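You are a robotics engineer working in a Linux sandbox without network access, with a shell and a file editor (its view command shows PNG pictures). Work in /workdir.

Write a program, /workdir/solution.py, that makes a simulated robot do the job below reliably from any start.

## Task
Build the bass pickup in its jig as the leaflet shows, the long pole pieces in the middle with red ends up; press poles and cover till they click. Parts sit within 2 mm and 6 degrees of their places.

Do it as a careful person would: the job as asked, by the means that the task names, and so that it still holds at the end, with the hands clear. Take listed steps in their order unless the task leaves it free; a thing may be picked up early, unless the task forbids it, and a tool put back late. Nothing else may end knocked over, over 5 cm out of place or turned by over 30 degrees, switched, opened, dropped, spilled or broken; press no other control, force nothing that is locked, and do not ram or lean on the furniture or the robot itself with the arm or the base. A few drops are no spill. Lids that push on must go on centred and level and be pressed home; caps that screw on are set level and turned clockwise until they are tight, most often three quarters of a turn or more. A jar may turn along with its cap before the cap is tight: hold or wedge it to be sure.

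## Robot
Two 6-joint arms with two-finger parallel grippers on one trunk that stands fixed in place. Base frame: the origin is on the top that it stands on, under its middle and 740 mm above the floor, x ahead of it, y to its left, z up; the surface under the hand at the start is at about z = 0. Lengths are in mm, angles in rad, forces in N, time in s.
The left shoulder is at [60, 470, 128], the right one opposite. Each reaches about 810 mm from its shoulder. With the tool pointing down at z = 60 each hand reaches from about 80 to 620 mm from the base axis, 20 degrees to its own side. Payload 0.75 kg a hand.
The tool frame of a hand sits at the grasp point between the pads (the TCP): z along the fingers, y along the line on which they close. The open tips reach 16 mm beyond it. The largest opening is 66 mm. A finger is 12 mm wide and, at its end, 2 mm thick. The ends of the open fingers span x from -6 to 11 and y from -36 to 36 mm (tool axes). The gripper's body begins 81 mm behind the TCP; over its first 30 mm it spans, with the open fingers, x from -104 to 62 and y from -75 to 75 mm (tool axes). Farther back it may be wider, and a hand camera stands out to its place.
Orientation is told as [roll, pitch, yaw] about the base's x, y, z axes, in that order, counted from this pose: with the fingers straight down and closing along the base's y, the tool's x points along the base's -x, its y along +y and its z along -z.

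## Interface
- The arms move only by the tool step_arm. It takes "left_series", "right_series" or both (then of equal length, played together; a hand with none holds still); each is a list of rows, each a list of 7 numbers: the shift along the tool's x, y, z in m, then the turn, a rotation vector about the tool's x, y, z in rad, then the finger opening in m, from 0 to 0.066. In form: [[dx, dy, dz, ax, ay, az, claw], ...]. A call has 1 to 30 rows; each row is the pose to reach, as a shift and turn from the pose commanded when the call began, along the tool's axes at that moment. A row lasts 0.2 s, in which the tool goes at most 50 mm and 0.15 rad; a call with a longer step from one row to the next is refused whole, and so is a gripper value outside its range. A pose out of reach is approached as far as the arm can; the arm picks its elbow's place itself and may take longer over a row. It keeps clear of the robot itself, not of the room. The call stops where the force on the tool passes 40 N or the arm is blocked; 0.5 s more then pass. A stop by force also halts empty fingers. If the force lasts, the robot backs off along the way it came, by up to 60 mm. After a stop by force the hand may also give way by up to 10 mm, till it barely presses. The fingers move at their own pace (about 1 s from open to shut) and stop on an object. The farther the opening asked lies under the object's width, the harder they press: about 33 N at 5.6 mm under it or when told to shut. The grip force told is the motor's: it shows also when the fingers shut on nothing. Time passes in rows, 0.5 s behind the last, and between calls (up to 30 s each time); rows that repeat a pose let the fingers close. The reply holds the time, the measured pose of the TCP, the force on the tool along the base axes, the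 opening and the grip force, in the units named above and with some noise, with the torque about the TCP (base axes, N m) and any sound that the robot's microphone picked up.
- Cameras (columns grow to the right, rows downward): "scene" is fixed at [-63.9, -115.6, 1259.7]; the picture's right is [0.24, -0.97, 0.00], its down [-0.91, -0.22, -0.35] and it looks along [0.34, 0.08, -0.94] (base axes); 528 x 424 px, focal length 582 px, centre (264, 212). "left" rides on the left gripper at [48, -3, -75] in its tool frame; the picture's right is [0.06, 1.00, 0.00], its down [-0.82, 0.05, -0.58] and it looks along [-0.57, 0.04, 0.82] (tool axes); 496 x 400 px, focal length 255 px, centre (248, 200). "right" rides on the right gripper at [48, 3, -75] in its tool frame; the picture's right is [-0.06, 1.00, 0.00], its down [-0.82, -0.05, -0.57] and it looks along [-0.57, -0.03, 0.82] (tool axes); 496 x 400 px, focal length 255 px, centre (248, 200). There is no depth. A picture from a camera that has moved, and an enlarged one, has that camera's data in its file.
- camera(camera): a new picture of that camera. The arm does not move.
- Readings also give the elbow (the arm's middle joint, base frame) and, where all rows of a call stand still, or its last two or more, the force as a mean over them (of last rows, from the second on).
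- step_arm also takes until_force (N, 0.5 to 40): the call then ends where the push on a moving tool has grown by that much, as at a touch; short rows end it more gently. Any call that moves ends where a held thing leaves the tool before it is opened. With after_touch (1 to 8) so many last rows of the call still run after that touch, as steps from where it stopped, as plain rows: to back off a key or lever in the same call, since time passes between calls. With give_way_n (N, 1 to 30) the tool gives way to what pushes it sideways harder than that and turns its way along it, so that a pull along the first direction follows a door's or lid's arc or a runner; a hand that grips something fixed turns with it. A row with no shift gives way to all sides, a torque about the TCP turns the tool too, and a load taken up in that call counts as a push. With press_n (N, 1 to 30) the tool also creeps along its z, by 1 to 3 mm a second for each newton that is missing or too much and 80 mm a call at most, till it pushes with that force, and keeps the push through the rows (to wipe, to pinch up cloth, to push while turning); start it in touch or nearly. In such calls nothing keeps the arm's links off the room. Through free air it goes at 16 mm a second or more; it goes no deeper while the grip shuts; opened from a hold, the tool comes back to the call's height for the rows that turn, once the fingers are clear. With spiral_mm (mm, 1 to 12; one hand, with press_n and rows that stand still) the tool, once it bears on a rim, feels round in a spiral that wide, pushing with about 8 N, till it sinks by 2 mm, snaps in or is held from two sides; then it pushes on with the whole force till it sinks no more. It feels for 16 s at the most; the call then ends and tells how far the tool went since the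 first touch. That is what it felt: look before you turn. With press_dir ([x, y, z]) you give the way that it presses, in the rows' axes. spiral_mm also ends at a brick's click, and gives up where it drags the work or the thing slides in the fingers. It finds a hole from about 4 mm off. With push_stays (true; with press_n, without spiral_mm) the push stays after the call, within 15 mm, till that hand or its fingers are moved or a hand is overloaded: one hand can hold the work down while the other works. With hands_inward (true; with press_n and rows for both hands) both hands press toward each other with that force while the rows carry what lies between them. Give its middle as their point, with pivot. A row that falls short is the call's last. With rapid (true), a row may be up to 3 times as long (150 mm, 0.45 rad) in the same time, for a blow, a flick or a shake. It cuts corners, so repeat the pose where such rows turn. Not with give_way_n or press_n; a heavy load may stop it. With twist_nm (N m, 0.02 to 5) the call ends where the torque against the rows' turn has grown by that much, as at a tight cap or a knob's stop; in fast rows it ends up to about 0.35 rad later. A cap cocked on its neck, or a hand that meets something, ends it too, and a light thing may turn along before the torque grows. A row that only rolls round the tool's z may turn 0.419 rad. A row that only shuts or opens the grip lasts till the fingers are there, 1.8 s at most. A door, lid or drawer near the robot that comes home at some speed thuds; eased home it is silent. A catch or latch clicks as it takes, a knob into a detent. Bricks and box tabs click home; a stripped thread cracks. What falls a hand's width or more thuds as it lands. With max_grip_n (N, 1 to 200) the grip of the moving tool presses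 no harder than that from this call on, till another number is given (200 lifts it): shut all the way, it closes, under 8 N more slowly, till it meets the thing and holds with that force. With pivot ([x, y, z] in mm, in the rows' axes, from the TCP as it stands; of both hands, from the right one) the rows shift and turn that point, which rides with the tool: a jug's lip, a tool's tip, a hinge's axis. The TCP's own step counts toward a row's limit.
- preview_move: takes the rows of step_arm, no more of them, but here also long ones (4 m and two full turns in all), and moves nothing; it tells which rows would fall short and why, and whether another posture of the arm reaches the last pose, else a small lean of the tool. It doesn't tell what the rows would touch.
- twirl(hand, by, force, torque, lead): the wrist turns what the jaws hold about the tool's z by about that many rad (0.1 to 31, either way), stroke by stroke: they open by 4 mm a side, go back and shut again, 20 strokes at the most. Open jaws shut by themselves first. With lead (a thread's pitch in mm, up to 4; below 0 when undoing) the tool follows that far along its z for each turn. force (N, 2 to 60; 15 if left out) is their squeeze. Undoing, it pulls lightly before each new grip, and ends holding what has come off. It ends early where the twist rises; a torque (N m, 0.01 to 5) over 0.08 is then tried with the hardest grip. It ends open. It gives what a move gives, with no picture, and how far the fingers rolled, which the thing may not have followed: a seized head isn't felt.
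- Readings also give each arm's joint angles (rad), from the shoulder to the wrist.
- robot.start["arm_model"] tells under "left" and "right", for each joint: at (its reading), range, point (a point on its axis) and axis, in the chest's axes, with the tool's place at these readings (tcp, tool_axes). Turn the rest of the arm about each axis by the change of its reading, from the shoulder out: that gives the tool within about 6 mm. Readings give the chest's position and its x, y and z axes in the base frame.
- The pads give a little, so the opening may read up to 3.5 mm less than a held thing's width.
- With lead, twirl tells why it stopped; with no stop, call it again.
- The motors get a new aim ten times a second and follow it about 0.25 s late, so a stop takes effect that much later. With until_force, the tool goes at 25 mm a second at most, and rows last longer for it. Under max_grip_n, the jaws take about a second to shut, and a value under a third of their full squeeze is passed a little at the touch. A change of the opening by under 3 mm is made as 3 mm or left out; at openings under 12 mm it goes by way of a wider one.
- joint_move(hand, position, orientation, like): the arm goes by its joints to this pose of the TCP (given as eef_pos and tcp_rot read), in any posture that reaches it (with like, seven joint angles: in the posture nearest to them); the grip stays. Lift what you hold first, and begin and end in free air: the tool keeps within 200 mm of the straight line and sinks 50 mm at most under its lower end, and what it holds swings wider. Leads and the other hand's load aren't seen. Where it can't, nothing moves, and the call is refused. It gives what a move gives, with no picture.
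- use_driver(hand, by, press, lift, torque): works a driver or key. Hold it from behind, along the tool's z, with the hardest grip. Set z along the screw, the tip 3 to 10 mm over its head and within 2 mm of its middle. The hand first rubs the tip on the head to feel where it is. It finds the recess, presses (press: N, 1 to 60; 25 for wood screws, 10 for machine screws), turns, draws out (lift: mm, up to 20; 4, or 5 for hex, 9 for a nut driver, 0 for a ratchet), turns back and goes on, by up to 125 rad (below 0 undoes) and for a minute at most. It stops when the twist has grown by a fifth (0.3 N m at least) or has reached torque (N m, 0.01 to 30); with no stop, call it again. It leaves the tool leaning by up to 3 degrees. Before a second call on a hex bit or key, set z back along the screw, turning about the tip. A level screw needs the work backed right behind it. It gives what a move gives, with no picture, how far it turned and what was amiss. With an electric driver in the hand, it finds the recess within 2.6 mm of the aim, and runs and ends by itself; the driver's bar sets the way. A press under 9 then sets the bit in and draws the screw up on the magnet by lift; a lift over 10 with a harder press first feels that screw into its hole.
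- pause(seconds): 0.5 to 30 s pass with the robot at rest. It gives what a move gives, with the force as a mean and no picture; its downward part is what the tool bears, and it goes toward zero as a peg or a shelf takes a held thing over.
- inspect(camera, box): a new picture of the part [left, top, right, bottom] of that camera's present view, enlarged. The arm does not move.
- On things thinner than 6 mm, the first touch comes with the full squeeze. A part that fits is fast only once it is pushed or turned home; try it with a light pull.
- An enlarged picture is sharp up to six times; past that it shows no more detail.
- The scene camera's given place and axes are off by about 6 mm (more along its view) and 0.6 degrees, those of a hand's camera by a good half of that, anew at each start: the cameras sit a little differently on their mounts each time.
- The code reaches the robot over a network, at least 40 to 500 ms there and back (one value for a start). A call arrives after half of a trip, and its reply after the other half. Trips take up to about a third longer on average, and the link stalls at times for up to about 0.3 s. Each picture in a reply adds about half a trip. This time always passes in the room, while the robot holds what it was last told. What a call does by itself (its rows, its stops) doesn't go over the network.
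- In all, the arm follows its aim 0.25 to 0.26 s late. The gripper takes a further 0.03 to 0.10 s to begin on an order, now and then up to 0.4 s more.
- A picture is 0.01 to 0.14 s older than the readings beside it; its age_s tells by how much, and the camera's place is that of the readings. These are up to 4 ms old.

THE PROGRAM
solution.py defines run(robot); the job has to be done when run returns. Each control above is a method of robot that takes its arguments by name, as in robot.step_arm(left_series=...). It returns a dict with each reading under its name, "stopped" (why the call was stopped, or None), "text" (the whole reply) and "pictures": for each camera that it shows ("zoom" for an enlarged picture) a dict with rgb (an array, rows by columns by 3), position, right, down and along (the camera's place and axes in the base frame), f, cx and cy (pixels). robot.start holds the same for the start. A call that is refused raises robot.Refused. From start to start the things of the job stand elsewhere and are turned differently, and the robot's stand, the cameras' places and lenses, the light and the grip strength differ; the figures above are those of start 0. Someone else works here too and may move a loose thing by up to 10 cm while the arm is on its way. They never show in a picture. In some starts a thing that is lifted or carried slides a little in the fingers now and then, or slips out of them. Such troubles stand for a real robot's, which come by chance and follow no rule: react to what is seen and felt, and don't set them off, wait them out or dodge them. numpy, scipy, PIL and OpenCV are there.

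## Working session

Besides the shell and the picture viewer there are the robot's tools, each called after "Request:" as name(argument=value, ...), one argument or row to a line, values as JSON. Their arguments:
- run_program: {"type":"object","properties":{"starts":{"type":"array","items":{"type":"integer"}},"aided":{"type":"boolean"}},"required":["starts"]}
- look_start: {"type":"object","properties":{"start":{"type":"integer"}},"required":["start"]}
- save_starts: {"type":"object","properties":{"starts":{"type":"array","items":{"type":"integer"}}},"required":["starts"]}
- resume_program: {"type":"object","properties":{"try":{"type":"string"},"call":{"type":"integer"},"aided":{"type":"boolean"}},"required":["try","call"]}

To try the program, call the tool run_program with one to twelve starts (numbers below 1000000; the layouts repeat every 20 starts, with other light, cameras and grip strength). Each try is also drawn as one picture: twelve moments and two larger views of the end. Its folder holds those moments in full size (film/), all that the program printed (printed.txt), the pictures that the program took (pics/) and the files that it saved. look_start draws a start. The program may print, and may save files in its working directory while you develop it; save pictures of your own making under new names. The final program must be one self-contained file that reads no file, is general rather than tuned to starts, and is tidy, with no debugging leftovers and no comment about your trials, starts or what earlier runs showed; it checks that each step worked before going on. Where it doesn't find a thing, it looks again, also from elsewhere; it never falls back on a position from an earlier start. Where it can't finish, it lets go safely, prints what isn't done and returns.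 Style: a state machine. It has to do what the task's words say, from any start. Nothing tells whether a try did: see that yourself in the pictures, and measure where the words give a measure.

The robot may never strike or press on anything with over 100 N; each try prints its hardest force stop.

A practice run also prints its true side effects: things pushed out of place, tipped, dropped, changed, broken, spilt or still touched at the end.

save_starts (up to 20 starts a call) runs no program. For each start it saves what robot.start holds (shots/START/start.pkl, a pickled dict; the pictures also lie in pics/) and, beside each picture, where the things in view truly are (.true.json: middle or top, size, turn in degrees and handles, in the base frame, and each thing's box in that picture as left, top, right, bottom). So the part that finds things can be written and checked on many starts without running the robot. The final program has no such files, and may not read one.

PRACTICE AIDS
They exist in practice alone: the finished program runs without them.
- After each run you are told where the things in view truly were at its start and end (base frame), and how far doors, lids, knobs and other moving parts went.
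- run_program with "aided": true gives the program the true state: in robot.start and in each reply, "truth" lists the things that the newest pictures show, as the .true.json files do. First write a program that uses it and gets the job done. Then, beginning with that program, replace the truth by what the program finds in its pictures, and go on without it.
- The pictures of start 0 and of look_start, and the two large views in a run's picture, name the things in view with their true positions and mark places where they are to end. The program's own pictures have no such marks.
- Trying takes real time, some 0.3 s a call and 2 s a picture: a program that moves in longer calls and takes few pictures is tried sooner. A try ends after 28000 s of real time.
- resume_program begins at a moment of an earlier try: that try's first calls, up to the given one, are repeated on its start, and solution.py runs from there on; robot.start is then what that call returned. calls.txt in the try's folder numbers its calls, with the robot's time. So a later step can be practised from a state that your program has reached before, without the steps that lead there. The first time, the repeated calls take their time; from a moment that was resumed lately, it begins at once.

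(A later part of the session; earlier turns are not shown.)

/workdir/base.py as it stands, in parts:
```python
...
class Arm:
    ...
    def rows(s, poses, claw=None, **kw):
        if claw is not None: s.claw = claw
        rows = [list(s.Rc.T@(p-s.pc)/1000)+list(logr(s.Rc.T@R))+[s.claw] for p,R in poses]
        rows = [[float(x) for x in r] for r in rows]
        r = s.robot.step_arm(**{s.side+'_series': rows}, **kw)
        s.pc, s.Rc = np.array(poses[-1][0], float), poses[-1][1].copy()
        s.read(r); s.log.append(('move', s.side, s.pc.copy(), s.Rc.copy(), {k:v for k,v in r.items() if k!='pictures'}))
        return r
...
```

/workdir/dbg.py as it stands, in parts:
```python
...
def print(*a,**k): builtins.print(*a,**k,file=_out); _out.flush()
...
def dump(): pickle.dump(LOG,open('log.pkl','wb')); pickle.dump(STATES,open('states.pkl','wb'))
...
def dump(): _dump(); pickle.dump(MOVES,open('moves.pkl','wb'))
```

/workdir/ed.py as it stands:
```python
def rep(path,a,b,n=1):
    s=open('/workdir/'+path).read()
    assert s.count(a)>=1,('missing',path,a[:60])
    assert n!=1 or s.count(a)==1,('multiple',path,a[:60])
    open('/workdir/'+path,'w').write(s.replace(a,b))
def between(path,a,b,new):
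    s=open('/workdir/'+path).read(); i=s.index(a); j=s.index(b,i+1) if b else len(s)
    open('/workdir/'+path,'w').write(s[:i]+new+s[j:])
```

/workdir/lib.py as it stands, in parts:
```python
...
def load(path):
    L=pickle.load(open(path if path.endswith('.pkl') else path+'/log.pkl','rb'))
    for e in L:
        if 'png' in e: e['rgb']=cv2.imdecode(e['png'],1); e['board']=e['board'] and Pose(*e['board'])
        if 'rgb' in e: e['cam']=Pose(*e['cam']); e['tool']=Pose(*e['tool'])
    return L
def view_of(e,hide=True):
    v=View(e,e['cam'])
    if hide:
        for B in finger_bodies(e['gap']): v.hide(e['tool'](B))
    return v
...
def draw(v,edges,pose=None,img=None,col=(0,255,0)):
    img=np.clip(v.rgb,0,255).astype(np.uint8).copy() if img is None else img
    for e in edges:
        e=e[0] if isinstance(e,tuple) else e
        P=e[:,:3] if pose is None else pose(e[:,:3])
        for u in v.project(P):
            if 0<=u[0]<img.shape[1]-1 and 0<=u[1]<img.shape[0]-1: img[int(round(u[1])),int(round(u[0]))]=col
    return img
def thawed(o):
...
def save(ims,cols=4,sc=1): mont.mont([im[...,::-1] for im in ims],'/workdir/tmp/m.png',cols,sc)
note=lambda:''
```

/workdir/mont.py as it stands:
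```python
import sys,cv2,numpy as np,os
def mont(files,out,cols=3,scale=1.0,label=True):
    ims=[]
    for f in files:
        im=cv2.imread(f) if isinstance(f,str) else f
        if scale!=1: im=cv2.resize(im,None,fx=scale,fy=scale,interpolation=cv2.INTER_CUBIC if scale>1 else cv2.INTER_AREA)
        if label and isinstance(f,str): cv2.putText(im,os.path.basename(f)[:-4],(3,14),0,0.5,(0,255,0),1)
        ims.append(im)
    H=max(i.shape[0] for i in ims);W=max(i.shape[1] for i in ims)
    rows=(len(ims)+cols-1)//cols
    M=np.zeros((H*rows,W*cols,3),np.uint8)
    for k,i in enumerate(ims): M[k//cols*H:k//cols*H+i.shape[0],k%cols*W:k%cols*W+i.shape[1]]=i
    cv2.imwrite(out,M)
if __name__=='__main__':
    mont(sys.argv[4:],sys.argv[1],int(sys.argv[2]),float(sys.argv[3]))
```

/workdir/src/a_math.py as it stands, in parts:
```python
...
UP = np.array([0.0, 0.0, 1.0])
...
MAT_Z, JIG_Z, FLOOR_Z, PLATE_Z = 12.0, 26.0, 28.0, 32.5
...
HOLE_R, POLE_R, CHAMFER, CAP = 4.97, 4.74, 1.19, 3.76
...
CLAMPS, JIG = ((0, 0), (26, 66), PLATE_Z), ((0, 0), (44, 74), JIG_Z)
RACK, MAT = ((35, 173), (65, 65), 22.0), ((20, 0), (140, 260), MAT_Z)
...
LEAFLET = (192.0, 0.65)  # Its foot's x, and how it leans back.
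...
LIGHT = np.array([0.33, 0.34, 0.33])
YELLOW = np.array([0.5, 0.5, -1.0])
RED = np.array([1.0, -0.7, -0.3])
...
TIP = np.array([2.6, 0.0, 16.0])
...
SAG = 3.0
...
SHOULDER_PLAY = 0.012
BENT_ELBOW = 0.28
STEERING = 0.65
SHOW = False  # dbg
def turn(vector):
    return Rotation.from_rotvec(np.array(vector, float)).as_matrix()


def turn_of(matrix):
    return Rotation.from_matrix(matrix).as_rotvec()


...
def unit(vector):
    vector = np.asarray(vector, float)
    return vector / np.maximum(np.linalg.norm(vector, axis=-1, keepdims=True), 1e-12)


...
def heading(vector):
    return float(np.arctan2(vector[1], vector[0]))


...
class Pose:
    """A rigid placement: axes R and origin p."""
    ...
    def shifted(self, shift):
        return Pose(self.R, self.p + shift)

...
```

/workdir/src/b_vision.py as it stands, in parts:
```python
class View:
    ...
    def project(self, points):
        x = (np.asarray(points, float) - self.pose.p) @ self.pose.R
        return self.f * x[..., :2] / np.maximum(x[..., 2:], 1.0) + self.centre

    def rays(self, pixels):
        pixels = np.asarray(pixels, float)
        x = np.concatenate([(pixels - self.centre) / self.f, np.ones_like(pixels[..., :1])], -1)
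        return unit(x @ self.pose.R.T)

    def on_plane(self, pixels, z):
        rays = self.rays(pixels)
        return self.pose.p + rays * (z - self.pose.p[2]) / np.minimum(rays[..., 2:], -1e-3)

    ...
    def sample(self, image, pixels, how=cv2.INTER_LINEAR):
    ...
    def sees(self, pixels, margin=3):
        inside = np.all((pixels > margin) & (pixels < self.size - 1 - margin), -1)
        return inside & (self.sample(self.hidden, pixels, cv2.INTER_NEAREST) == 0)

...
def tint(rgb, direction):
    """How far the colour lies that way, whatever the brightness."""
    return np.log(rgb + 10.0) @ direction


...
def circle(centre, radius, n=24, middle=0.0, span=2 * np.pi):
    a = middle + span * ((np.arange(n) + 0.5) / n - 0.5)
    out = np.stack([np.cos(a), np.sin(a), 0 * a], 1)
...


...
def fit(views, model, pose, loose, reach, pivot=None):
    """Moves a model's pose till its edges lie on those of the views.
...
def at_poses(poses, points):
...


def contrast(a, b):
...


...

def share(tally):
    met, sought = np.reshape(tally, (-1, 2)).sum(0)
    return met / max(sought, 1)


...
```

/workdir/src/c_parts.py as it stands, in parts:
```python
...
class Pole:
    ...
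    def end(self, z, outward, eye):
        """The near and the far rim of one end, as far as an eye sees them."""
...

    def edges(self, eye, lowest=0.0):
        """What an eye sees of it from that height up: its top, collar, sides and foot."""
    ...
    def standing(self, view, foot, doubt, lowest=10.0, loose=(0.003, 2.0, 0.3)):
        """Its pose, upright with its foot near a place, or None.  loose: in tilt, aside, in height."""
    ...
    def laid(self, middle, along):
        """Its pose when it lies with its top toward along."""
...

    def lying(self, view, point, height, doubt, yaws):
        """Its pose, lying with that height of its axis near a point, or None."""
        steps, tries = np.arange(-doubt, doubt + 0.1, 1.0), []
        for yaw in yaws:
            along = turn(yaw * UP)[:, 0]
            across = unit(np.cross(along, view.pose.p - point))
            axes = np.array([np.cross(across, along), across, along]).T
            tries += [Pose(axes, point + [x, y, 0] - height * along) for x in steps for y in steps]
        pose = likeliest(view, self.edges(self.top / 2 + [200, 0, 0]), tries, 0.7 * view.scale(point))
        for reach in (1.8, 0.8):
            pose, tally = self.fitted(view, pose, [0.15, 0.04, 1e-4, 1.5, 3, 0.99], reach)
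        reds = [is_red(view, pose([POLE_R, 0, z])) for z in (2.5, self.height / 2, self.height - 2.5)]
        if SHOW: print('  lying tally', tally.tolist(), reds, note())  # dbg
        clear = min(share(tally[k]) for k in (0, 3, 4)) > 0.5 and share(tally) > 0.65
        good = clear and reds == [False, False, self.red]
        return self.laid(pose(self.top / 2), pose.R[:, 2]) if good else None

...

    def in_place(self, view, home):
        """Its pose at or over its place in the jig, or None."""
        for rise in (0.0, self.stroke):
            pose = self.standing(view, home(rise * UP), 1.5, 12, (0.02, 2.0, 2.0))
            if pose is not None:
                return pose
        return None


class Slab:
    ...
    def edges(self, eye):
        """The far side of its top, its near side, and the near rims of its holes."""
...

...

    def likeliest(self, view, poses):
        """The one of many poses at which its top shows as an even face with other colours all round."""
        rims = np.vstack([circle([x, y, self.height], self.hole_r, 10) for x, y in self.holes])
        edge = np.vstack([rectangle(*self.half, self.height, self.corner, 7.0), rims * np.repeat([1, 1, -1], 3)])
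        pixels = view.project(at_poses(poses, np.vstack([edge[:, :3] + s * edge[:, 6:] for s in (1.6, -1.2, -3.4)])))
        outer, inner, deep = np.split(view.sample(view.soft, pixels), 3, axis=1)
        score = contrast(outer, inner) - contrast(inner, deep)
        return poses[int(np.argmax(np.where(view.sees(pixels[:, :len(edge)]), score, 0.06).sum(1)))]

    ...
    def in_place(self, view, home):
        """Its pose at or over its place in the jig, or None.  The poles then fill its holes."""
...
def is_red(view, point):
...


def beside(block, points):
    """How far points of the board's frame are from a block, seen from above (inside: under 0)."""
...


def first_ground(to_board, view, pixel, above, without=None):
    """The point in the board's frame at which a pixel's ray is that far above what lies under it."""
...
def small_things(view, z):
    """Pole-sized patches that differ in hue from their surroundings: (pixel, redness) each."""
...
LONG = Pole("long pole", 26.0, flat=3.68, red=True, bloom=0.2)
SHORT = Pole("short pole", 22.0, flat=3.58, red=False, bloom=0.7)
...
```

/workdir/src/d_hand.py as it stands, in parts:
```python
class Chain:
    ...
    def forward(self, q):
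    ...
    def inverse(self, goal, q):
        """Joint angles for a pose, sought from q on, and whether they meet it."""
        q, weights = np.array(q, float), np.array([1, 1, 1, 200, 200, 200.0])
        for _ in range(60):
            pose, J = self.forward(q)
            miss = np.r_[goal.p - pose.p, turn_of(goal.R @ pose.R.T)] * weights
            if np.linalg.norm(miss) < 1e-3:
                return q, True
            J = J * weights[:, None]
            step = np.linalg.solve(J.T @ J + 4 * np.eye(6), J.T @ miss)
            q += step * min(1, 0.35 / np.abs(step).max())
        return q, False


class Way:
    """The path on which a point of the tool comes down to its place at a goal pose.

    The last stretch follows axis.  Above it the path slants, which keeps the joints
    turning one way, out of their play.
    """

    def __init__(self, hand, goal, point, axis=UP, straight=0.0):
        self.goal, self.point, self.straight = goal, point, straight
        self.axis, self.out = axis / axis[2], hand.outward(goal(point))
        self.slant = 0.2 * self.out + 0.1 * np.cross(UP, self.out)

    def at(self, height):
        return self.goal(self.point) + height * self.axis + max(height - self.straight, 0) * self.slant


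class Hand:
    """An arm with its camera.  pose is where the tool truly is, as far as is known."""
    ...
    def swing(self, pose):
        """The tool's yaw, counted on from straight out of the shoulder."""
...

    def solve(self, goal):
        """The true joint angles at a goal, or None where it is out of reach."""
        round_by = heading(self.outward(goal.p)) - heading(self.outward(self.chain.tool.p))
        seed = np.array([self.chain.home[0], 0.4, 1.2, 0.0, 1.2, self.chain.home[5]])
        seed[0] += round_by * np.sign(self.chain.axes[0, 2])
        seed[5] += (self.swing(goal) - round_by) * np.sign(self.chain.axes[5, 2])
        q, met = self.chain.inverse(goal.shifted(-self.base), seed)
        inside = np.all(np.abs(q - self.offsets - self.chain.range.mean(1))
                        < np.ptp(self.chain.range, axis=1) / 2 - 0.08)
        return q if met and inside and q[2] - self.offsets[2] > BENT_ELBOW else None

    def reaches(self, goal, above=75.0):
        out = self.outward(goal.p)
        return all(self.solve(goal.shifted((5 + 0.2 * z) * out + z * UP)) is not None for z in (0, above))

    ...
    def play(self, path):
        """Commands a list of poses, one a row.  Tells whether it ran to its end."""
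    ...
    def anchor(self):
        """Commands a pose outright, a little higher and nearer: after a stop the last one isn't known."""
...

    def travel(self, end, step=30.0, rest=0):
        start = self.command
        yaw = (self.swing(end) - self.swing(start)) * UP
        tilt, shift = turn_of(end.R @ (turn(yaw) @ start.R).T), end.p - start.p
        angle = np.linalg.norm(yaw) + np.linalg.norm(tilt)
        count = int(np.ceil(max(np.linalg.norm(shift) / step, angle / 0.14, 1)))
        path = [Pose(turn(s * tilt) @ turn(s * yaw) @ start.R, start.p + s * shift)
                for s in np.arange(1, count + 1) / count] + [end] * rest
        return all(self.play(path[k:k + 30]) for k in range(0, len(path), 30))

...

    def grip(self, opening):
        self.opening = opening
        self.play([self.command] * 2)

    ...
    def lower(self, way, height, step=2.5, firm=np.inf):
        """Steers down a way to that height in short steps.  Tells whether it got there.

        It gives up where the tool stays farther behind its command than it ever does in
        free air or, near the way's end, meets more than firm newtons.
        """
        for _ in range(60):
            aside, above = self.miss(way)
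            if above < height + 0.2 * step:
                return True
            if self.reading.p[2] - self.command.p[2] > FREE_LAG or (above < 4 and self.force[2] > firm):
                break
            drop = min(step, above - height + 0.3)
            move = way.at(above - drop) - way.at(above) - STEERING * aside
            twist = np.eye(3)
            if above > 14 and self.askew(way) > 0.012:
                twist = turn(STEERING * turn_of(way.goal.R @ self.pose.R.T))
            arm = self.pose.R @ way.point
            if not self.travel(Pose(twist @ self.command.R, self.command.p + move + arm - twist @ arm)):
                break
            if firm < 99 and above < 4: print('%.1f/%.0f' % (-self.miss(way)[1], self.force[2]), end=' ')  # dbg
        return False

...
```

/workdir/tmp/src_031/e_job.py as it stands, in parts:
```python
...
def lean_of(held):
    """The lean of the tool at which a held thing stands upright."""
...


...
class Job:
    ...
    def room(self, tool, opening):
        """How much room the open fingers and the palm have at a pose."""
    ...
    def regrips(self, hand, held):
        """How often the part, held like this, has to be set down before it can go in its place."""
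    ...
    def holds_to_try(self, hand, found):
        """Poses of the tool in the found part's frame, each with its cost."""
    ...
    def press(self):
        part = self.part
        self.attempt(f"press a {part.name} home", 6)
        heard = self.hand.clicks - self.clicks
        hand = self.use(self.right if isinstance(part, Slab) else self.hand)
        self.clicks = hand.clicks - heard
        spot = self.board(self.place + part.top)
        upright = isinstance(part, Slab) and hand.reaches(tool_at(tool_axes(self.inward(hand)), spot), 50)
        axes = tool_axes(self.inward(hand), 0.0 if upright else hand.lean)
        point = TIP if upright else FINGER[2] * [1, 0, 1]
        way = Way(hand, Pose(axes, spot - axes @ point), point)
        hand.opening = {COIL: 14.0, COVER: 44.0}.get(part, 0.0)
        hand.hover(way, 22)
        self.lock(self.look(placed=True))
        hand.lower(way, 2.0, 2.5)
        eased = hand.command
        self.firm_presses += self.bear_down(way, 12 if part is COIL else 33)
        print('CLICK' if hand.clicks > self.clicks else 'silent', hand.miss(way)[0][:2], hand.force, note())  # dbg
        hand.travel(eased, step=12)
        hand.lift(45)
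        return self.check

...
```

```bash
cd /workdir && python3 - <<'E'
from ed import *
between('src/d_hand.py','''        q, met = self.chain.inverse(goal.shifted(-self.base), seed)''','''    def reaches(''','''        q, met = self.chain.inverse(goal.shifted(-self.base), seed)
        return q if met and self.chain.allows(q - self.offsets, 0.08) else None

''')
rep('src/d_hand.py','''        return q, False

''','''        return q, False

    def allows(self, q, margin):
        """Whether the joints are that far from their ends, and the elbow well bent."""
        inside = np.abs(q - self.range.mean(1)) < np.ptp(self.range, axis=1) / 2 - margin
        return bool(inside.all() and q[2] > BENT_ELBOW + margin)

    def follows(self, path, q):
        for pose in path:
            q, met = self.inverse(pose, q)
            if not met or not self.allows(q, 0.02):
                return False
        return True

    def by_joints(self, first, last):
        """The poses on the way from one posture to another, a row apart."""
        count = int(np.abs(last - first).sum() / 0.075) + 1
        return [self.forward(q)[0] for q in np.linspace(first, last, count + 1)[1:]]

''')
rep('src/a_math.py','BENT_ELBOW = 0.28','BENT_ELBOW = 0.2')
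between('src/d_hand.py','''    def travel(self, end''','''    def grip(''','''    def straight(self, end, step=30.0):
        start = self.command
        yaw = (self.swing(end) - self.swing(start)) * UP
        tilt, shift = turn_of(end.R @ (turn(yaw) @ start.R).T), end.p - start.p
        angle = np.linalg.norm(yaw) + np.linalg.norm(tilt)
        count = int(np.ceil(max(np.linalg.norm(shift) / step, angle / 0.14, 1)))
        return [Pose(turn(s * tilt) @ turn(s * yaw) @ start.R, start.p + s * shift)
                for s in np.arange(1, count + 1) / count]

    def travel(self, path):
        return all(self.play(path[k:k + 30]) for k in range(0, len(path), 30))

    def shift(self, by, step=30.0):
        return self.travel(self.straight(self.command.shifted(by), step))

    def go(self, goal, rest=0):
        """Moves to within a centimetre or so of a true pose: straight, or else by the joints."""
        if self.adrift and self.pose.p[2] > 80:
            self.anchor()
        q = self.solve(goal)
        if q is None:
            aim = Pose(self.reading.R @ self.pose.R.T @ goal.R, goal.p + self.reading.p - self.pose.p)
        else:
            aim = self.chain.forward(q - self.offsets)[0]
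        path = self.straight(aim.shifted(SAG * UP))
        if q is not None and not self.chain.follows(path, self.q):
            path = self.chain.by_joints(self.chain.inverse(self.command, self.q)[0], q - self.offsets)
            print('  by joints', len(path), 'low %.0f' % min(pose.p[2] for pose in path), note())  # dbg
        return self.travel(path + path[-1:] * rest)

''')
rep('src/d_hand.py','''            if not self.travel(Pose(twist @ self.command.R, self.command.p + move + arm - twist @ arm)):
''','''            aim = Pose(twist @ self.command.R, self.command.p + move + arm - twist @ arm)
            if not self.travel(self.straight(aim)):
''')
rep('src/e_job.py','hand.travel(eased, step=12)','hand.travel(hand.straight(eased, 12))')
E
cat > t24.py <<'E'
from lib import *
import lib
ST=pickle.load(open('runs/031_start17/states.pkl','rb'))
fr=[s for s in ST if s[0]=='choose_hold'][3][3]
job=thawed(fr)
for h in (job.left,job.right): h.lens['rgb']=np.zeros((400,496,3),np.uint8)
job.hand=job.left; f=job.found; print(job.board.inverse()(f.p),job.board.inverse()(f(LONG.top)))
for cost,hold in job.holds_to_try(job.left,f):
    t=f@hold; print('%.1f'%cost,'along %.1f'%hold(TIP)[2],'lean_of %.2f'%lean_of(hold.inverse()),np.round([job.room(t,LONG.width+2*c) for c in (8,4.5,2,1.2)],1),job.left.reaches(t,60),job.regrips(job.left,hold.inverse()))
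E
python3 t24.py
```

```text
[117.85 155.97  16.  ] [110.03 131.17  16.21]
1.6 along 13.0 lean_of 1.02 [-4.6 -2.  -2.  -1.9] False 1
6.6 along 6.5 lean_of 1.02 [-2.7 -2.2 -0.7  0.1] False 1
6.6 along 19.5 lean_of 1.02 [-6.6 -3.3 -1.9 -1.9] False 1
0.8 along 13.0 lean_of 1.31 [-4.3 -1.   1.3  1.3] False 2
5.8 along 6.5 lean_of 1.31 [-2.4  0.9  1.1  1.1] False 2
5.8 along 19.5 lean_of 1.31 [-6.3 -3.  -0.6  0.2] False 2
0.0 along 13.0 lean_of 1.56 [-3.9 -0.9 -0.9 -0.9] True 2
5.0 along 6.5 lean_of 1.56 [-2.  -1.1 -1.1 -1.1] True 2
5.0 along 19.5 lean_of 1.56 [-5.9 -2.5 -0.8 -0.8] True 2
0.8 along 13.0 lean_of 1.81 [-1.5 -0.7 -0.7 -0.7] True 2
5.8 along 6.5 lean_of 1.81 [-0.8 -0.8 -0.8 -0.8] True 2
5.8 along 19.5 lean_of 1.81 [-3.5 -0.5 -0.5 -0.5] True 2
1.5 along 13.0 lean_of 2.06 [-1.1 -0.3 -0.3 -0.3] True 2
6.5 along 6.5 lean_of 2.06 [-0.5 -0.5 -0.5 -0.5] True 2
6.5 along 19.5 lean_of 2.06 [-3.1 -0.2 -0.2 -0.2] True 2
1.6 along 13.0 lean_of -2.10 [-2.5 -0.6 -0.6 -0.6] True 2
6.6 along 6.5 lean_of -2.10 [-1.3 -1.3 -1.3 -1.3] True 2
6.6 along 19.5 lean_of -2.10 [-3.  -1.1  0.1  0.1] True 2
0.8 along 13.0 lean_of -1.81 [-3.   0.3  1.3  1.3] True 2
5.8 along 6.5 lean_of -1.81 [-1.1  1.1  1.1  1.1] True 2
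5.8 along 19.5 lean_of -1.81 [-5.  -1.6  0.7  1.4] True 2
0.0 along 13.0 lean_of -1.56 [-3.6 -2.2 -0.9 -0.9] True 2
5.0 along 6.5 lean_of -1.56 [-3.6 -1.1 -1.1 -1.1] True 2
5.0 along 19.5 lean_of -1.56 [-5.3 -3.4 -1.8 -1. ] True 2
0.8 along 13.0 lean_of -1.31 [-5.5 -2.8 -0.7 -0.7] False 2
5.8 along 6.5 lean_of -1.31 [-4.2 -0.8 -0.8 -0.8] False 2
5.8 along 19.5 lean_of -1.31 [-5.6 -4.8 -2.4 -1.6] False 2
1.5 along 13.0 lean_of -1.06 [-6.5 -3.2 -0.8 -0.3] False 2
6.5 along 6.5 lean_of -1.06 [-4.6 -1.3 -0.5 -0.5] False 2
6.5 along 19.5 lean_of -1.06 [-8.5 -5.2 -2.8 -2. ] False 2
```

```bash
cd /workdir && python3 - <<'E'
from ed import *
between('src/c_parts.py','def small_things(','LONG = ','''def small_things(view, z):
    """Pole-sized patches that differ from their surroundings: (pixel, redness, shine) each."""
    scale = view.scale(view.on_plane(view.size * [0.5, 0.25], z))
    colours = np.log(view.soft + 10)
    off = colours - cv2.medianBlur((45 * colours).astype(np.uint8), 2 * int(17 * scale) + 1) / 45
    light, red = off @ LIGHT, off @ RED
    odd = np.linalg.norm([0.8 * light, 1.3 * off @ YELLOW, red], axis=0)
    things = []
    for mask, least in ((red > 0.55, 2.0), (light > 0.3, 3.0), (odd > 0.5, 4.0), (odd > 0.28, 4.0)):
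        mask = (mask & (view.hidden == 0)).astype(np.uint8)
        mask = cv2.morphologyEx(mask, cv2.MORPH_OPEN, np.ones((int(least * scale) + 1,) * 2, np.uint8))
        count, labels, stats, middles = cv2.connectedComponentsWithStats(mask)
        for k in range(1, count):
            size = stats[k, 2:] / view.scale(view.on_plane(middles[k], z)) ** np.array([1, 1, 2])
            fresh = all(np.linalg.norm(middles[k] - other[0]) > 9 * scale for other in things)
            if fresh and 4 * least < size[2] < 420 and size[:2].max() < 38 and view.rays(middles[k])[2] < -0.5:
                things.append((middles[k], *np.percentile([red[labels == k], light[labels == k]], 90, axis=1)))
    return things


''')
E
cat > t23.py <<'E'
from lib import *
import sys
L=[e for e in load('tmp/drop.pkl') if e['tag']=='wide']; ims=[]; n=hit=tot=0
for k,e in enumerate(L):
    v=view_of(e); img=e['rgb'].copy(); T=small_things(v,25); tot+=len(T)
    for px,red,sh in T: cv2.circle(img,tuple(int(x) for x in px),9,(255,0,255) if red>0.7 else (0,255,0) if sh>-0.25 else (0,160,255),1)
    for name,c,tilt in e['poles']:
        px=v.project(c)
        if v.sees(px[None],12)[0] and v.scale(c)>0.9 and all(v.sees(px[None]+d)[0] for d in ([8,8],[-8,8],[8,-8],[-8,-8])):
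            n+=1; d=min(np.linalg.norm(px-t[0]) for t in T)/v.scale(c); hit+=d<13
            if d>=13: print(e['name'],name,e['board'].inverse()(c).round(),tilt,round(d))
    if k%5<2: ims.append(img)
print(hit,n,tot/len(L))
save(ims[0::2]+ims[1::2],4,1)
E
python3 t23.py
```

```text
start11:81 l [-32. -16.  35.] 113 14
start5:80 l [-35. -25.  34.] 109 14
114 116 45.5
```

View /workdir/tmp/m.png

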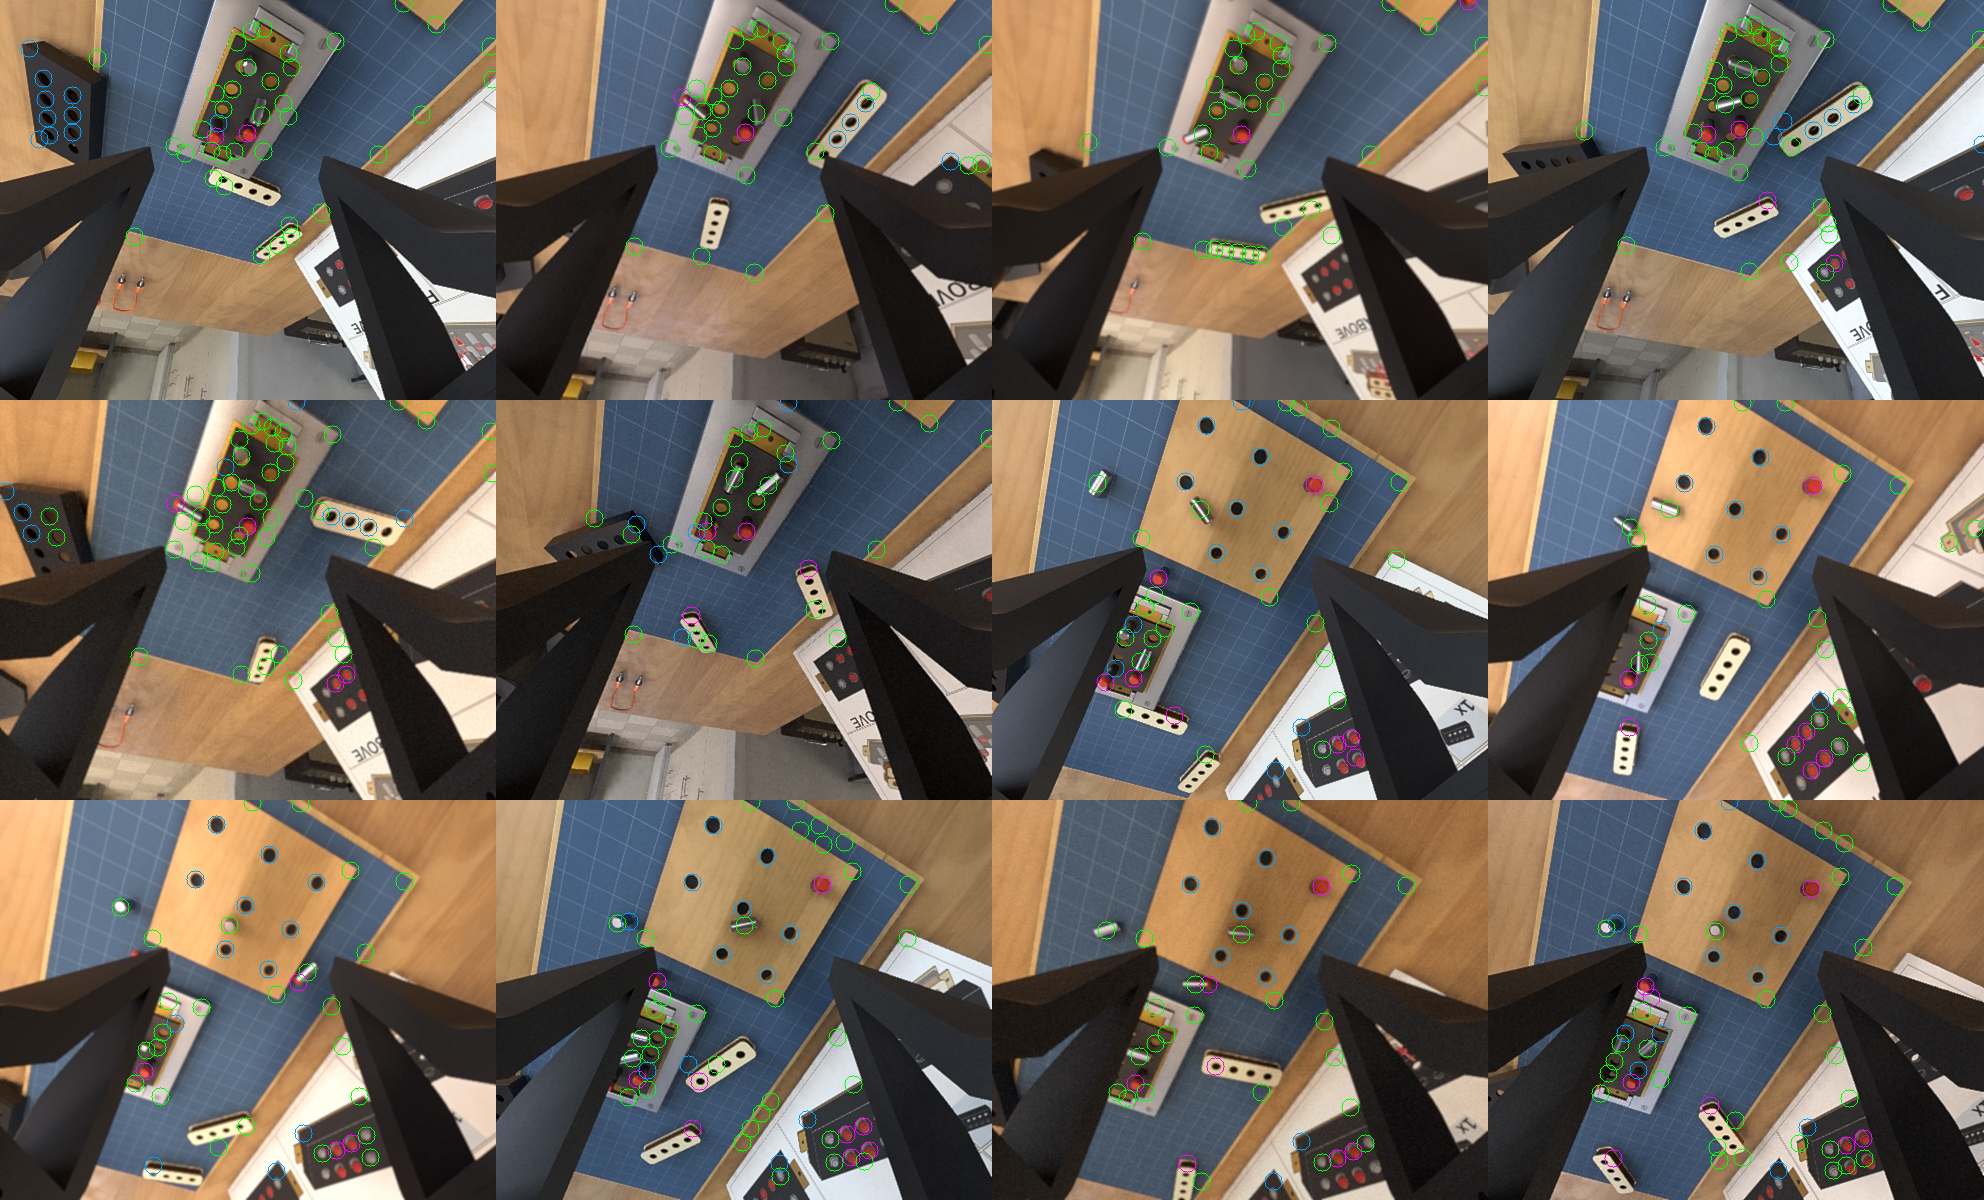

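```bash
cd /workdir && cat > t25.py <<'E'
from lib import *
import sys
def things_of(view, z):
    scale = view.scale(view.on_plane(view.size * [0.5, 0.25], z))
    colours = np.log(view.soft + 10)
    off = colours - cv2.medianBlur((45 * colours).astype(np.uint8), 2 * int(17 * scale) + 1) / 45
    light, red = off @ LIGHT, off @ RED
    odd = np.linalg.norm([0.8 * light, 1.3 * off @ YELLOW, red], axis=0)
    things = []
    for m,(mask, least) in enumerate(((red > 0.55, 2.0), (light > 0.3, 3.0), (odd > 0.5, 4.0), (odd > 0.28, 4.0))):
        mask = (mask & (view.hidden == 0)).astype(np.uint8)
        mask = cv2.morphologyEx(mask, cv2.MORPH_OPEN, np.ones((int(least * scale) + 1,) * 2, np.uint8))
        count, labels, stats, middles = cv2.connectedComponentsWithStats(mask)
        for k in range(1, count):
            size = stats[k, 2:] / view.scale(view.on_plane(middles[k], z)) ** np.array([1, 1, 2])
            if 4 * least < size[2] < 420 and size[:2].max() < 38 and view.rays(middles[k])[2] < -0.5:
                inside=(labels==k); c=colours[inside]
                ring=(cv2.dilate(inside.astype(np.uint8),np.ones((9,9),np.uint8))>0)&~(cv2.dilate(inside.astype(np.uint8),np.ones((5,5),np.uint8))>0)
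                iso=np.percentile(np.linalg.norm(colours[ring]-np.median(c,0),axis=1),10)
                things.append((middles[k],[m,size[2],np.percentile(c@RED,90),np.percentile(c@YELLOW,20),np.percentile(c@YELLOW,80),np.percentile(light[inside],90),iso]))
    return things
L=[e for e in load('tmp/drop.pkl') if e['tag']=='wide']; rows=[]
for k,e in enumerate(L):
    v=view_of(e); B=e['board']
    for px,f in things_of(v,25):
        p=B.inverse()(v.on_plane(px,25))
        if p[0]>192 or v.scale(B(p))<0.8: continue
        d=[min(np.linalg.norm(px-v.project(c+dz*UP)) for dz in ((0,8) if t<50 else (0,)))/v.scale(c) for n,c,t in e['poles']]; i=int(np.argmin(d))
        rows.append([k,i,d[i],e['poles'][i][0]=='l',beside(CLAMPS,p)<3,*f])
pickle.dump(np.array(rows,float),open('tmp/feat.pkl','wb'))
E
python3 t25.py && python3 - <<'E'
import pickle,numpy as np
np.set_printoptions(precision=2,suppress=True,linewidth=170)
R=pickle.load(open('/workdir/tmp/feat.pkl','rb'))
print('cols area red y20 y80 light iso')
for name,sel in (('short off plate',(R[:,2]<6)&(R[:,3]==0)&(R[:,4]==0)),('short on plate',(R[:,2]<6)&(R[:,3]==0)&(R[:,4]==1)),('long',(R[:,2]<13)&(R[:,3]==1)&(R[:,5]==0)),('false off',(R[:,2]>16)&(R[:,4]==0)),('false on',(R[:,2]>10)&(R[:,4]==1)),('false red',(R[:,2]>16)&(R[:,5]==0))):
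    print(name,sel.sum())
    for q in (3,15,50,85,97): print('  ',q,np.percentile(R[sel,6:],q,axis=0))
E
```

```text
cols area red y20 y80 light iso
short off plate 59
   3 [27.73 -0.1  -0.46 -0.13 -0.33  0.21]
   15 [53.04  0.03 -0.08  0.02  0.14  0.28]
   50 [103.04   0.11   0.01   0.1    0.47   0.44]
   85 [209.74   0.31   0.07   0.3    0.78   1.03]
   97 [258.52   0.37   0.17   0.41   0.87   1.21]
short on plate 83
   3 [14.58 -0.04 -0.13 -0.06  0.5   0.1 ]
   15 [36.58 -0.01 -0.06 -0.02  0.65  0.19]
   50 [104.16   0.08  -0.     0.05   0.87   0.78]
   85 [177.09   0.34   0.06   0.17   1.21   1.2 ]
   97 [241.48   0.51   0.12   0.69   1.43   1.38]
long 64
   3 [14.87  0.83  0.22  0.43 -0.29  0.43]
   15 [36.02  1.06  0.25  0.56  0.1   0.53]
   50 [95.64  1.17  0.46  0.64  0.32  0.64]
   85 [117.61   1.23   0.6    0.71   0.46   0.84]
   97 [130.02   1.29   0.68   0.77   0.57   1.03]
false off 992
   3 [16.42 -0.07 -0.29 -0.18 -0.84  0.01]
   15 [29.46  0.05 -0.08  0.03 -0.56  0.03]
   50 [64.49  0.32  0.15  0.4   0.39  0.1 ]
   85 [136.27   0.45   0.38   0.58   0.62   1.61]
   97 [265.93   0.58   0.51   0.68   0.86   2.52]
false on 412
   3 [17.62  0.09 -0.01  0.07 -0.29  0.03]
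   15 [28.52  0.25  0.04  0.24 -0.18  0.07]
   50 [67.23  0.47  0.4   0.74  0.14  0.32]
   85 [160.72   0.56   0.69   0.94   0.48   0.67]
   97 [291.83   0.64   0.8    1.06   0.78   0.95]
false red 56
   3 [ 8.68  0.31  0.36  0.46 -1.36  0.01]
   15 [12.22  0.35  0.42  0.49 -0.53  0.02]
   50 [19.22  0.42  0.47  0.57  0.34  0.07]
   85 [49.27  0.61  0.56  0.7   0.5   1.16]
   97 [89.37  0.84  0.73  0.85  0.54  2.78]
```

```bash
cd /workdir && python3 - <<'E'
from ed import *
between('src/c_parts.py','def small_things(','LONG = ','''def patches(view, mask, least):
    """The pole-sized patches of a mask, no narrower than least: middle, pixels and surroundings of each."""
    scale = view.scale(view.on_plane(view.size * [0.5, 0.25], MAT_Z))
    square = lambda side: np.ones((side, side), np.uint8)
    mask = cv2.morphologyEx(np.uint8(mask & (view.hidden == 0)), cv2.MORPH_OPEN, square(int(least * scale) + 1))
    count, labels, stats, middles = cv2.connectedComponentsWithStats(mask)
    for k in range(1, count):
        size = stats[k, 2:] / view.scale(view.on_plane(middles[k], MAT_Z)) ** np.array([1, 1, 2])
        if 4 * least < size[2] < 440 and size[:2].max() < 40 and view.rays(middles[k])[2] < -0.5:
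            inside = np.uint8(labels == k)
            yield middles[k], inside > 0, cv2.dilate(inside, square(9)) > cv2.dilate(inside, square(5))


def small_things(view, red):
    """Pixels at which something small, either red or of steel, stands out from its surroundings."""
    colours = np.log(view.soft + 10)
    off = colours - cv2.medianBlur(np.uint8(45 * colours), 37) / 45
    odd = np.linalg.norm([0.8 * off @ LIGHT, 1.3 * off @ YELLOW, off @ RED], axis=0)
    masks = [(off @ RED > 0.5, 2.0)] if red else [(off @ LIGHT > 0.3, 3.0), (odd > 0.5, 4.0), (odd > 0.28, 4.0)]
    pixels = []
    for middle, inside, around in (patch for mask in masks for patch in patches(view, *mask)):
        yellow, reddest = np.percentile(colours[inside] @ YELLOW, [20, 80]), np.percentile(colours[inside] @ RED, 90)
        steel = yellow[0] < 0.2 and yellow[1] > -0.15 and reddest < 0.65 and (off[inside] @ LIGHT).max() > -0.3
        apart = np.percentile(np.linalg.norm(colours[around] - np.median(colours[inside], 0), axis=1), 10) > 0.16
        if apart and (reddest > 0.72 if red else steel) and all(np.hypot(*middle - other) > 10 for other in pixels):
            pixels.append(middle)
    return pixels


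''')
between('src/c_parts.py','    def lying(self','    def in_place(self, view, home):\n        """Its pose at or over its place in the jig, or None."""','''    def lying(self, view, middle, doubt, yaws):
        """Its pose, lying with its middle near a point and at that height, or None."""
        steps, guesses = np.arange(-doubt, doubt + 0.1, 1.2), []
        for yaw in yaws:
            along = turn(yaw * UP)[:, 0]
            across = unit(np.cross(along, view.pose.p - middle))
            pose = Pose(np.array([np.cross(across, along), across, along]).T, middle - along * self.height / 2)
            tries = [pose.shifted([x, y, 0]) for x in steps for y in steps]
            scores = clearness(view, self.edges(pose.inverse()(view.pose.p)), tries, 0.8 * view.scale(middle))
            if self.red:
                caps = view.sample(view.soft, view.project(at_poses(tries, [[POLE_R, 0, self.height - 2.2]])))
                scores += 0.1 * (tint(caps[:, 0], RED) > 0.55)
            guesses.append((scores.max(), tries[np.argmax(scores)]))
        for _, pose in sorted(guesses, key=lambda guess: -guess[0])[:4]:
            for reach in (1.8, 0.8):
                pose, tally = fit([view], self.edges, pose, [0.15, 0.06, 1e-4, 0.4, 3, 3], reach, self.top / 2)
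            reds = [is_red(view, pose([POLE_R, 0, z])) for z in (2.5, self.height / 2, self.height - 2.2)]
            if SHOW: print('  lying tally', tally.tolist(), reds, note())  # dbg
            clear = min(share(tally[k]) for k in (0, 3, 4)) > 0.5 and share(tally) > 0.65
            if clear and reds == [False, False, self.red]:
                return self.laid(pose(self.top / 2), unit(pose.R[:, 2] * [1, 1, 0]))
        return None

    def near(self, view, guess):
        """Its pose where it rests near a guess, or None."""
        if guess.tilt < 0.8:
            return self.standing(view, guess.p, 8.0, loose=(0.003, 2.0, 3.0))
        return self.lying(view, guess(self.top / 2), 10.0, heading(guess.R[:, 2]) + np.arange(-0.36, 0.37, 0.12))

    def sightings(self, view, board, around):
        """Places at which something like it shows in a wide view, the nearest to a point first."""
        points = [first_ground(board.inverse(), view, pixel, POLE_R) for pixel in small_things(view, self.red)]
        points = [board(point) for point in points if point[0] < LEAFLET[0]]
        return sorted(points, key=lambda point: np.linalg.norm(point - around))[:12]

    def close_up(self, hand, board, point):
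        """Its pose, standing or lying, in an enlarged picture of a sighting, or None."""
        view = hand.look(point, 6)
        pixel = view.project(point)
        for height, without in product((self.height - 1, self.height / 2), (RACK, None)):
            spot = first_ground(board.inverse(), view, pixel, height, without)
            pose = self.standing(view, board(spot) - height * UP, 4.5)
            if pose is not None:
                return pose
        pose = self.lying(view, point, 13.2, np.arange(0, np.pi * (1 + self.red), 0.12))
        if pose is None:
            return None
        middle = board(first_ground(board.inverse(), view, view.project(pose(self.top / 2)), POLE_R))
        return self.laid(middle, pose.R[:, 2])

''')
between('src/b_vision.py','def likeliest(','def share(','''def clearness(view, edges, poses, width):
    """For each of many poses, how clearly the colour changes across the edges."""
    edge = np.vstack([edge[::2] for edge, _ in edges])
    pixels = view.project(at_poses(poses, edge[:, :3]))
    along = unit(view.project(at_poses(poses, edge[:, :3] + 0.1 * edge[:, 3:6])) - pixels)
    across = width * along[..., ::-1] * [-1, 1]
    change = contrast(view.sample(view.soft, pixels + across), view.sample(view.soft, pixels - across))
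    return np.where(view.sees(pixels), change, 0.08).mean(1)


def likeliest(view, edges, poses):
    return poses[int(np.argmax(clearness(view, edges, poses, 2.0)))]


''')
E
cat > t23.py <<'E'
from lib import *
import sys,time,lib
A=load('tmp/drop.pkl'); L=[e for e in A if e['tag']=='wide']; ims=[]; n=hit=0; tot=np.zeros(2)
for k,e in enumerate(L):
    v=view_of(e); img=e['rgb'].copy(); S={c:[v.project(p) for p in P.sightings(v,e['board'],v.on_plane([248,80],12))] for c,P in (('l',LONG),('s',SHORT))}; tot+=[len(S['l']),len(S['s'])]
    for name,c,tilt in e['poles']:
        px=v.project(c)
        if v.sees(px[None],12)[0] and v.scale(c)>0.9 and all(v.sees(px[None]+d)[0] for d in ([8,8],[-8,8],[8,-8],[-8,-8])):
            n+=1; d=min([np.linalg.norm(px-t) for t in S[name]]+[999])/v.scale(c); hit+=d<15
            if d>=15: print(e['name'],name,e['board'].inverse()(c).round(),tilt,round(d))
print(hit,n,tot/len(L))
class H:
    def look(s,p,z): return s.v
h=H(); rng=np.random.default_rng(0); res={}
for e in A:
    if e['tag']!='zoom': continue
    v=h.v=view_of(e); B=e['board']
    name,c,tilt=min(e['poles'],key=lambda p:np.linalg.norm(v.project(p[1])-v.size/2))
    px=v.project(c)
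    if not all(v.sees(px[None]+np.multiply(d,v.scale(c)))[0] for d in ([8,8],[-8,8],[8,-8],[-8,-8])): continue
    P=LONG if name=='l' else SHORT
    mark=c+(P.height/2-1)*UP if tilt<20 else c+[*rng.uniform(-7,7,2),0]
    t=time.time(); r=P.close_up(h,B,B(first_ground(B.inverse(),v,v.project(mark),POLE_R))); t=time.time()-t
    err=None if r is None else r(P.top/2)-c
    ok=r is not None and np.linalg.norm(err)<5 and abs(np.degrees(r.tilt)-tilt)<25
    res.setdefault((name,round(tilt/45)*45),[]).append(ok)
    if not ok:
        print(e['name'],name,B.inverse()(c).round(),tilt,'->',err,r and round(np.degrees(r.tilt)),'%.1fs'%t)
        img=e['rgb'].copy() if r is None else draw(v,P.edges(r.inverse()(v.pose.p)),r)
        cv2.putText(img,e['name']+name,(100,70),0,.6,(0,255,0),1); ims.append(img[50:350,90:400])
print({k:(sum(x),len(x)) for k,x in res.items()}); save(ims[:24],6,1)
E
time python3 t23.py
```

```text
start11:66 s [15.  5. 39.] 42 40
start17:65 l [-21. -35.  37.] 90 40
start17:75 l [-21. -35.  37.] 90 45
start5:80 l [-35. -25.  34.] 109 46
start5:80 s [-16.  34.  44.] 0 24
111 116 [2.33 7.8 ]
start0:68 s [13.  6. 39.] 43 -> None None 0.5s
start11:68 s [15.  5. 39.] 42 -> None None 0.4s
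start11:69 l [-32. -16.  35.] 113 -> None None 0.8s
start11:70 l [ 12. -10.  41.] 0 -> [-0.36  2.59  4.42] 0 0.0s
start11:78 s [-41. 120.  21.] 60 -> None None 0.4s
start17:67 s [-6. 10. 37.] 91 -> None None 0.5s
start17:68 l [-21. -35.  37.] 90 -> None None 0.8s
start17:69 l [ 12. -10.  41.] 0 -> [-1.01  3.14  4.46] 0 0.0s
start17:73 s [ 29. 155.  31.] 0 -> [ 0.1  -1.12 -7.96] 0 0.0s
start17:77 l [-28.  88.  17.] 90 -> None None 0.8s
start17:85 l [ 12. -10.  41.] 0 -> [-1.57  2.03  4.33] 0 0.0s
start3:69 l [ 13. -10.  41.] 0 -> [-1.84  2.8   4.47] 0 0.0s
start3:83 l [ 13. -10.  41.] 0 -> [-2.15  1.89  4.37] 0 0.0s
start3:85 l [ 13. -10.  41.] 0 -> [-2.14  1.94  4.4 ] 0 0.0s
start5:69 l [-35. -25.  34.] 109 -> None None 0.8s
start5:76 l [26. 96. 17.] 90 -> None None 0.9s
start8:69 l [13. -9. 41.] 0 -> [-1.63  1.79  4.42] 0 0.0s
start8:75 s [ 26. 157.  31.] 0 -> [ 0.46 -1.9  -7.92] 0 0.0s
start8:84 l [13. -9. 41.] 0 -> [-2.31  0.52  4.43] 0 0.0s
{('s', 45): (0, 3), ('l', 0): (np.int64(15), 23), ('s', 0): (np.int64(9), 11), ('s', 90): (np.int64(10), 11), ('l', 135): (0, 1), ('l', 90): (np.int64(3), 7)}
real	0m17.926s
user	0m17.765s
sys	0m0.310s
```

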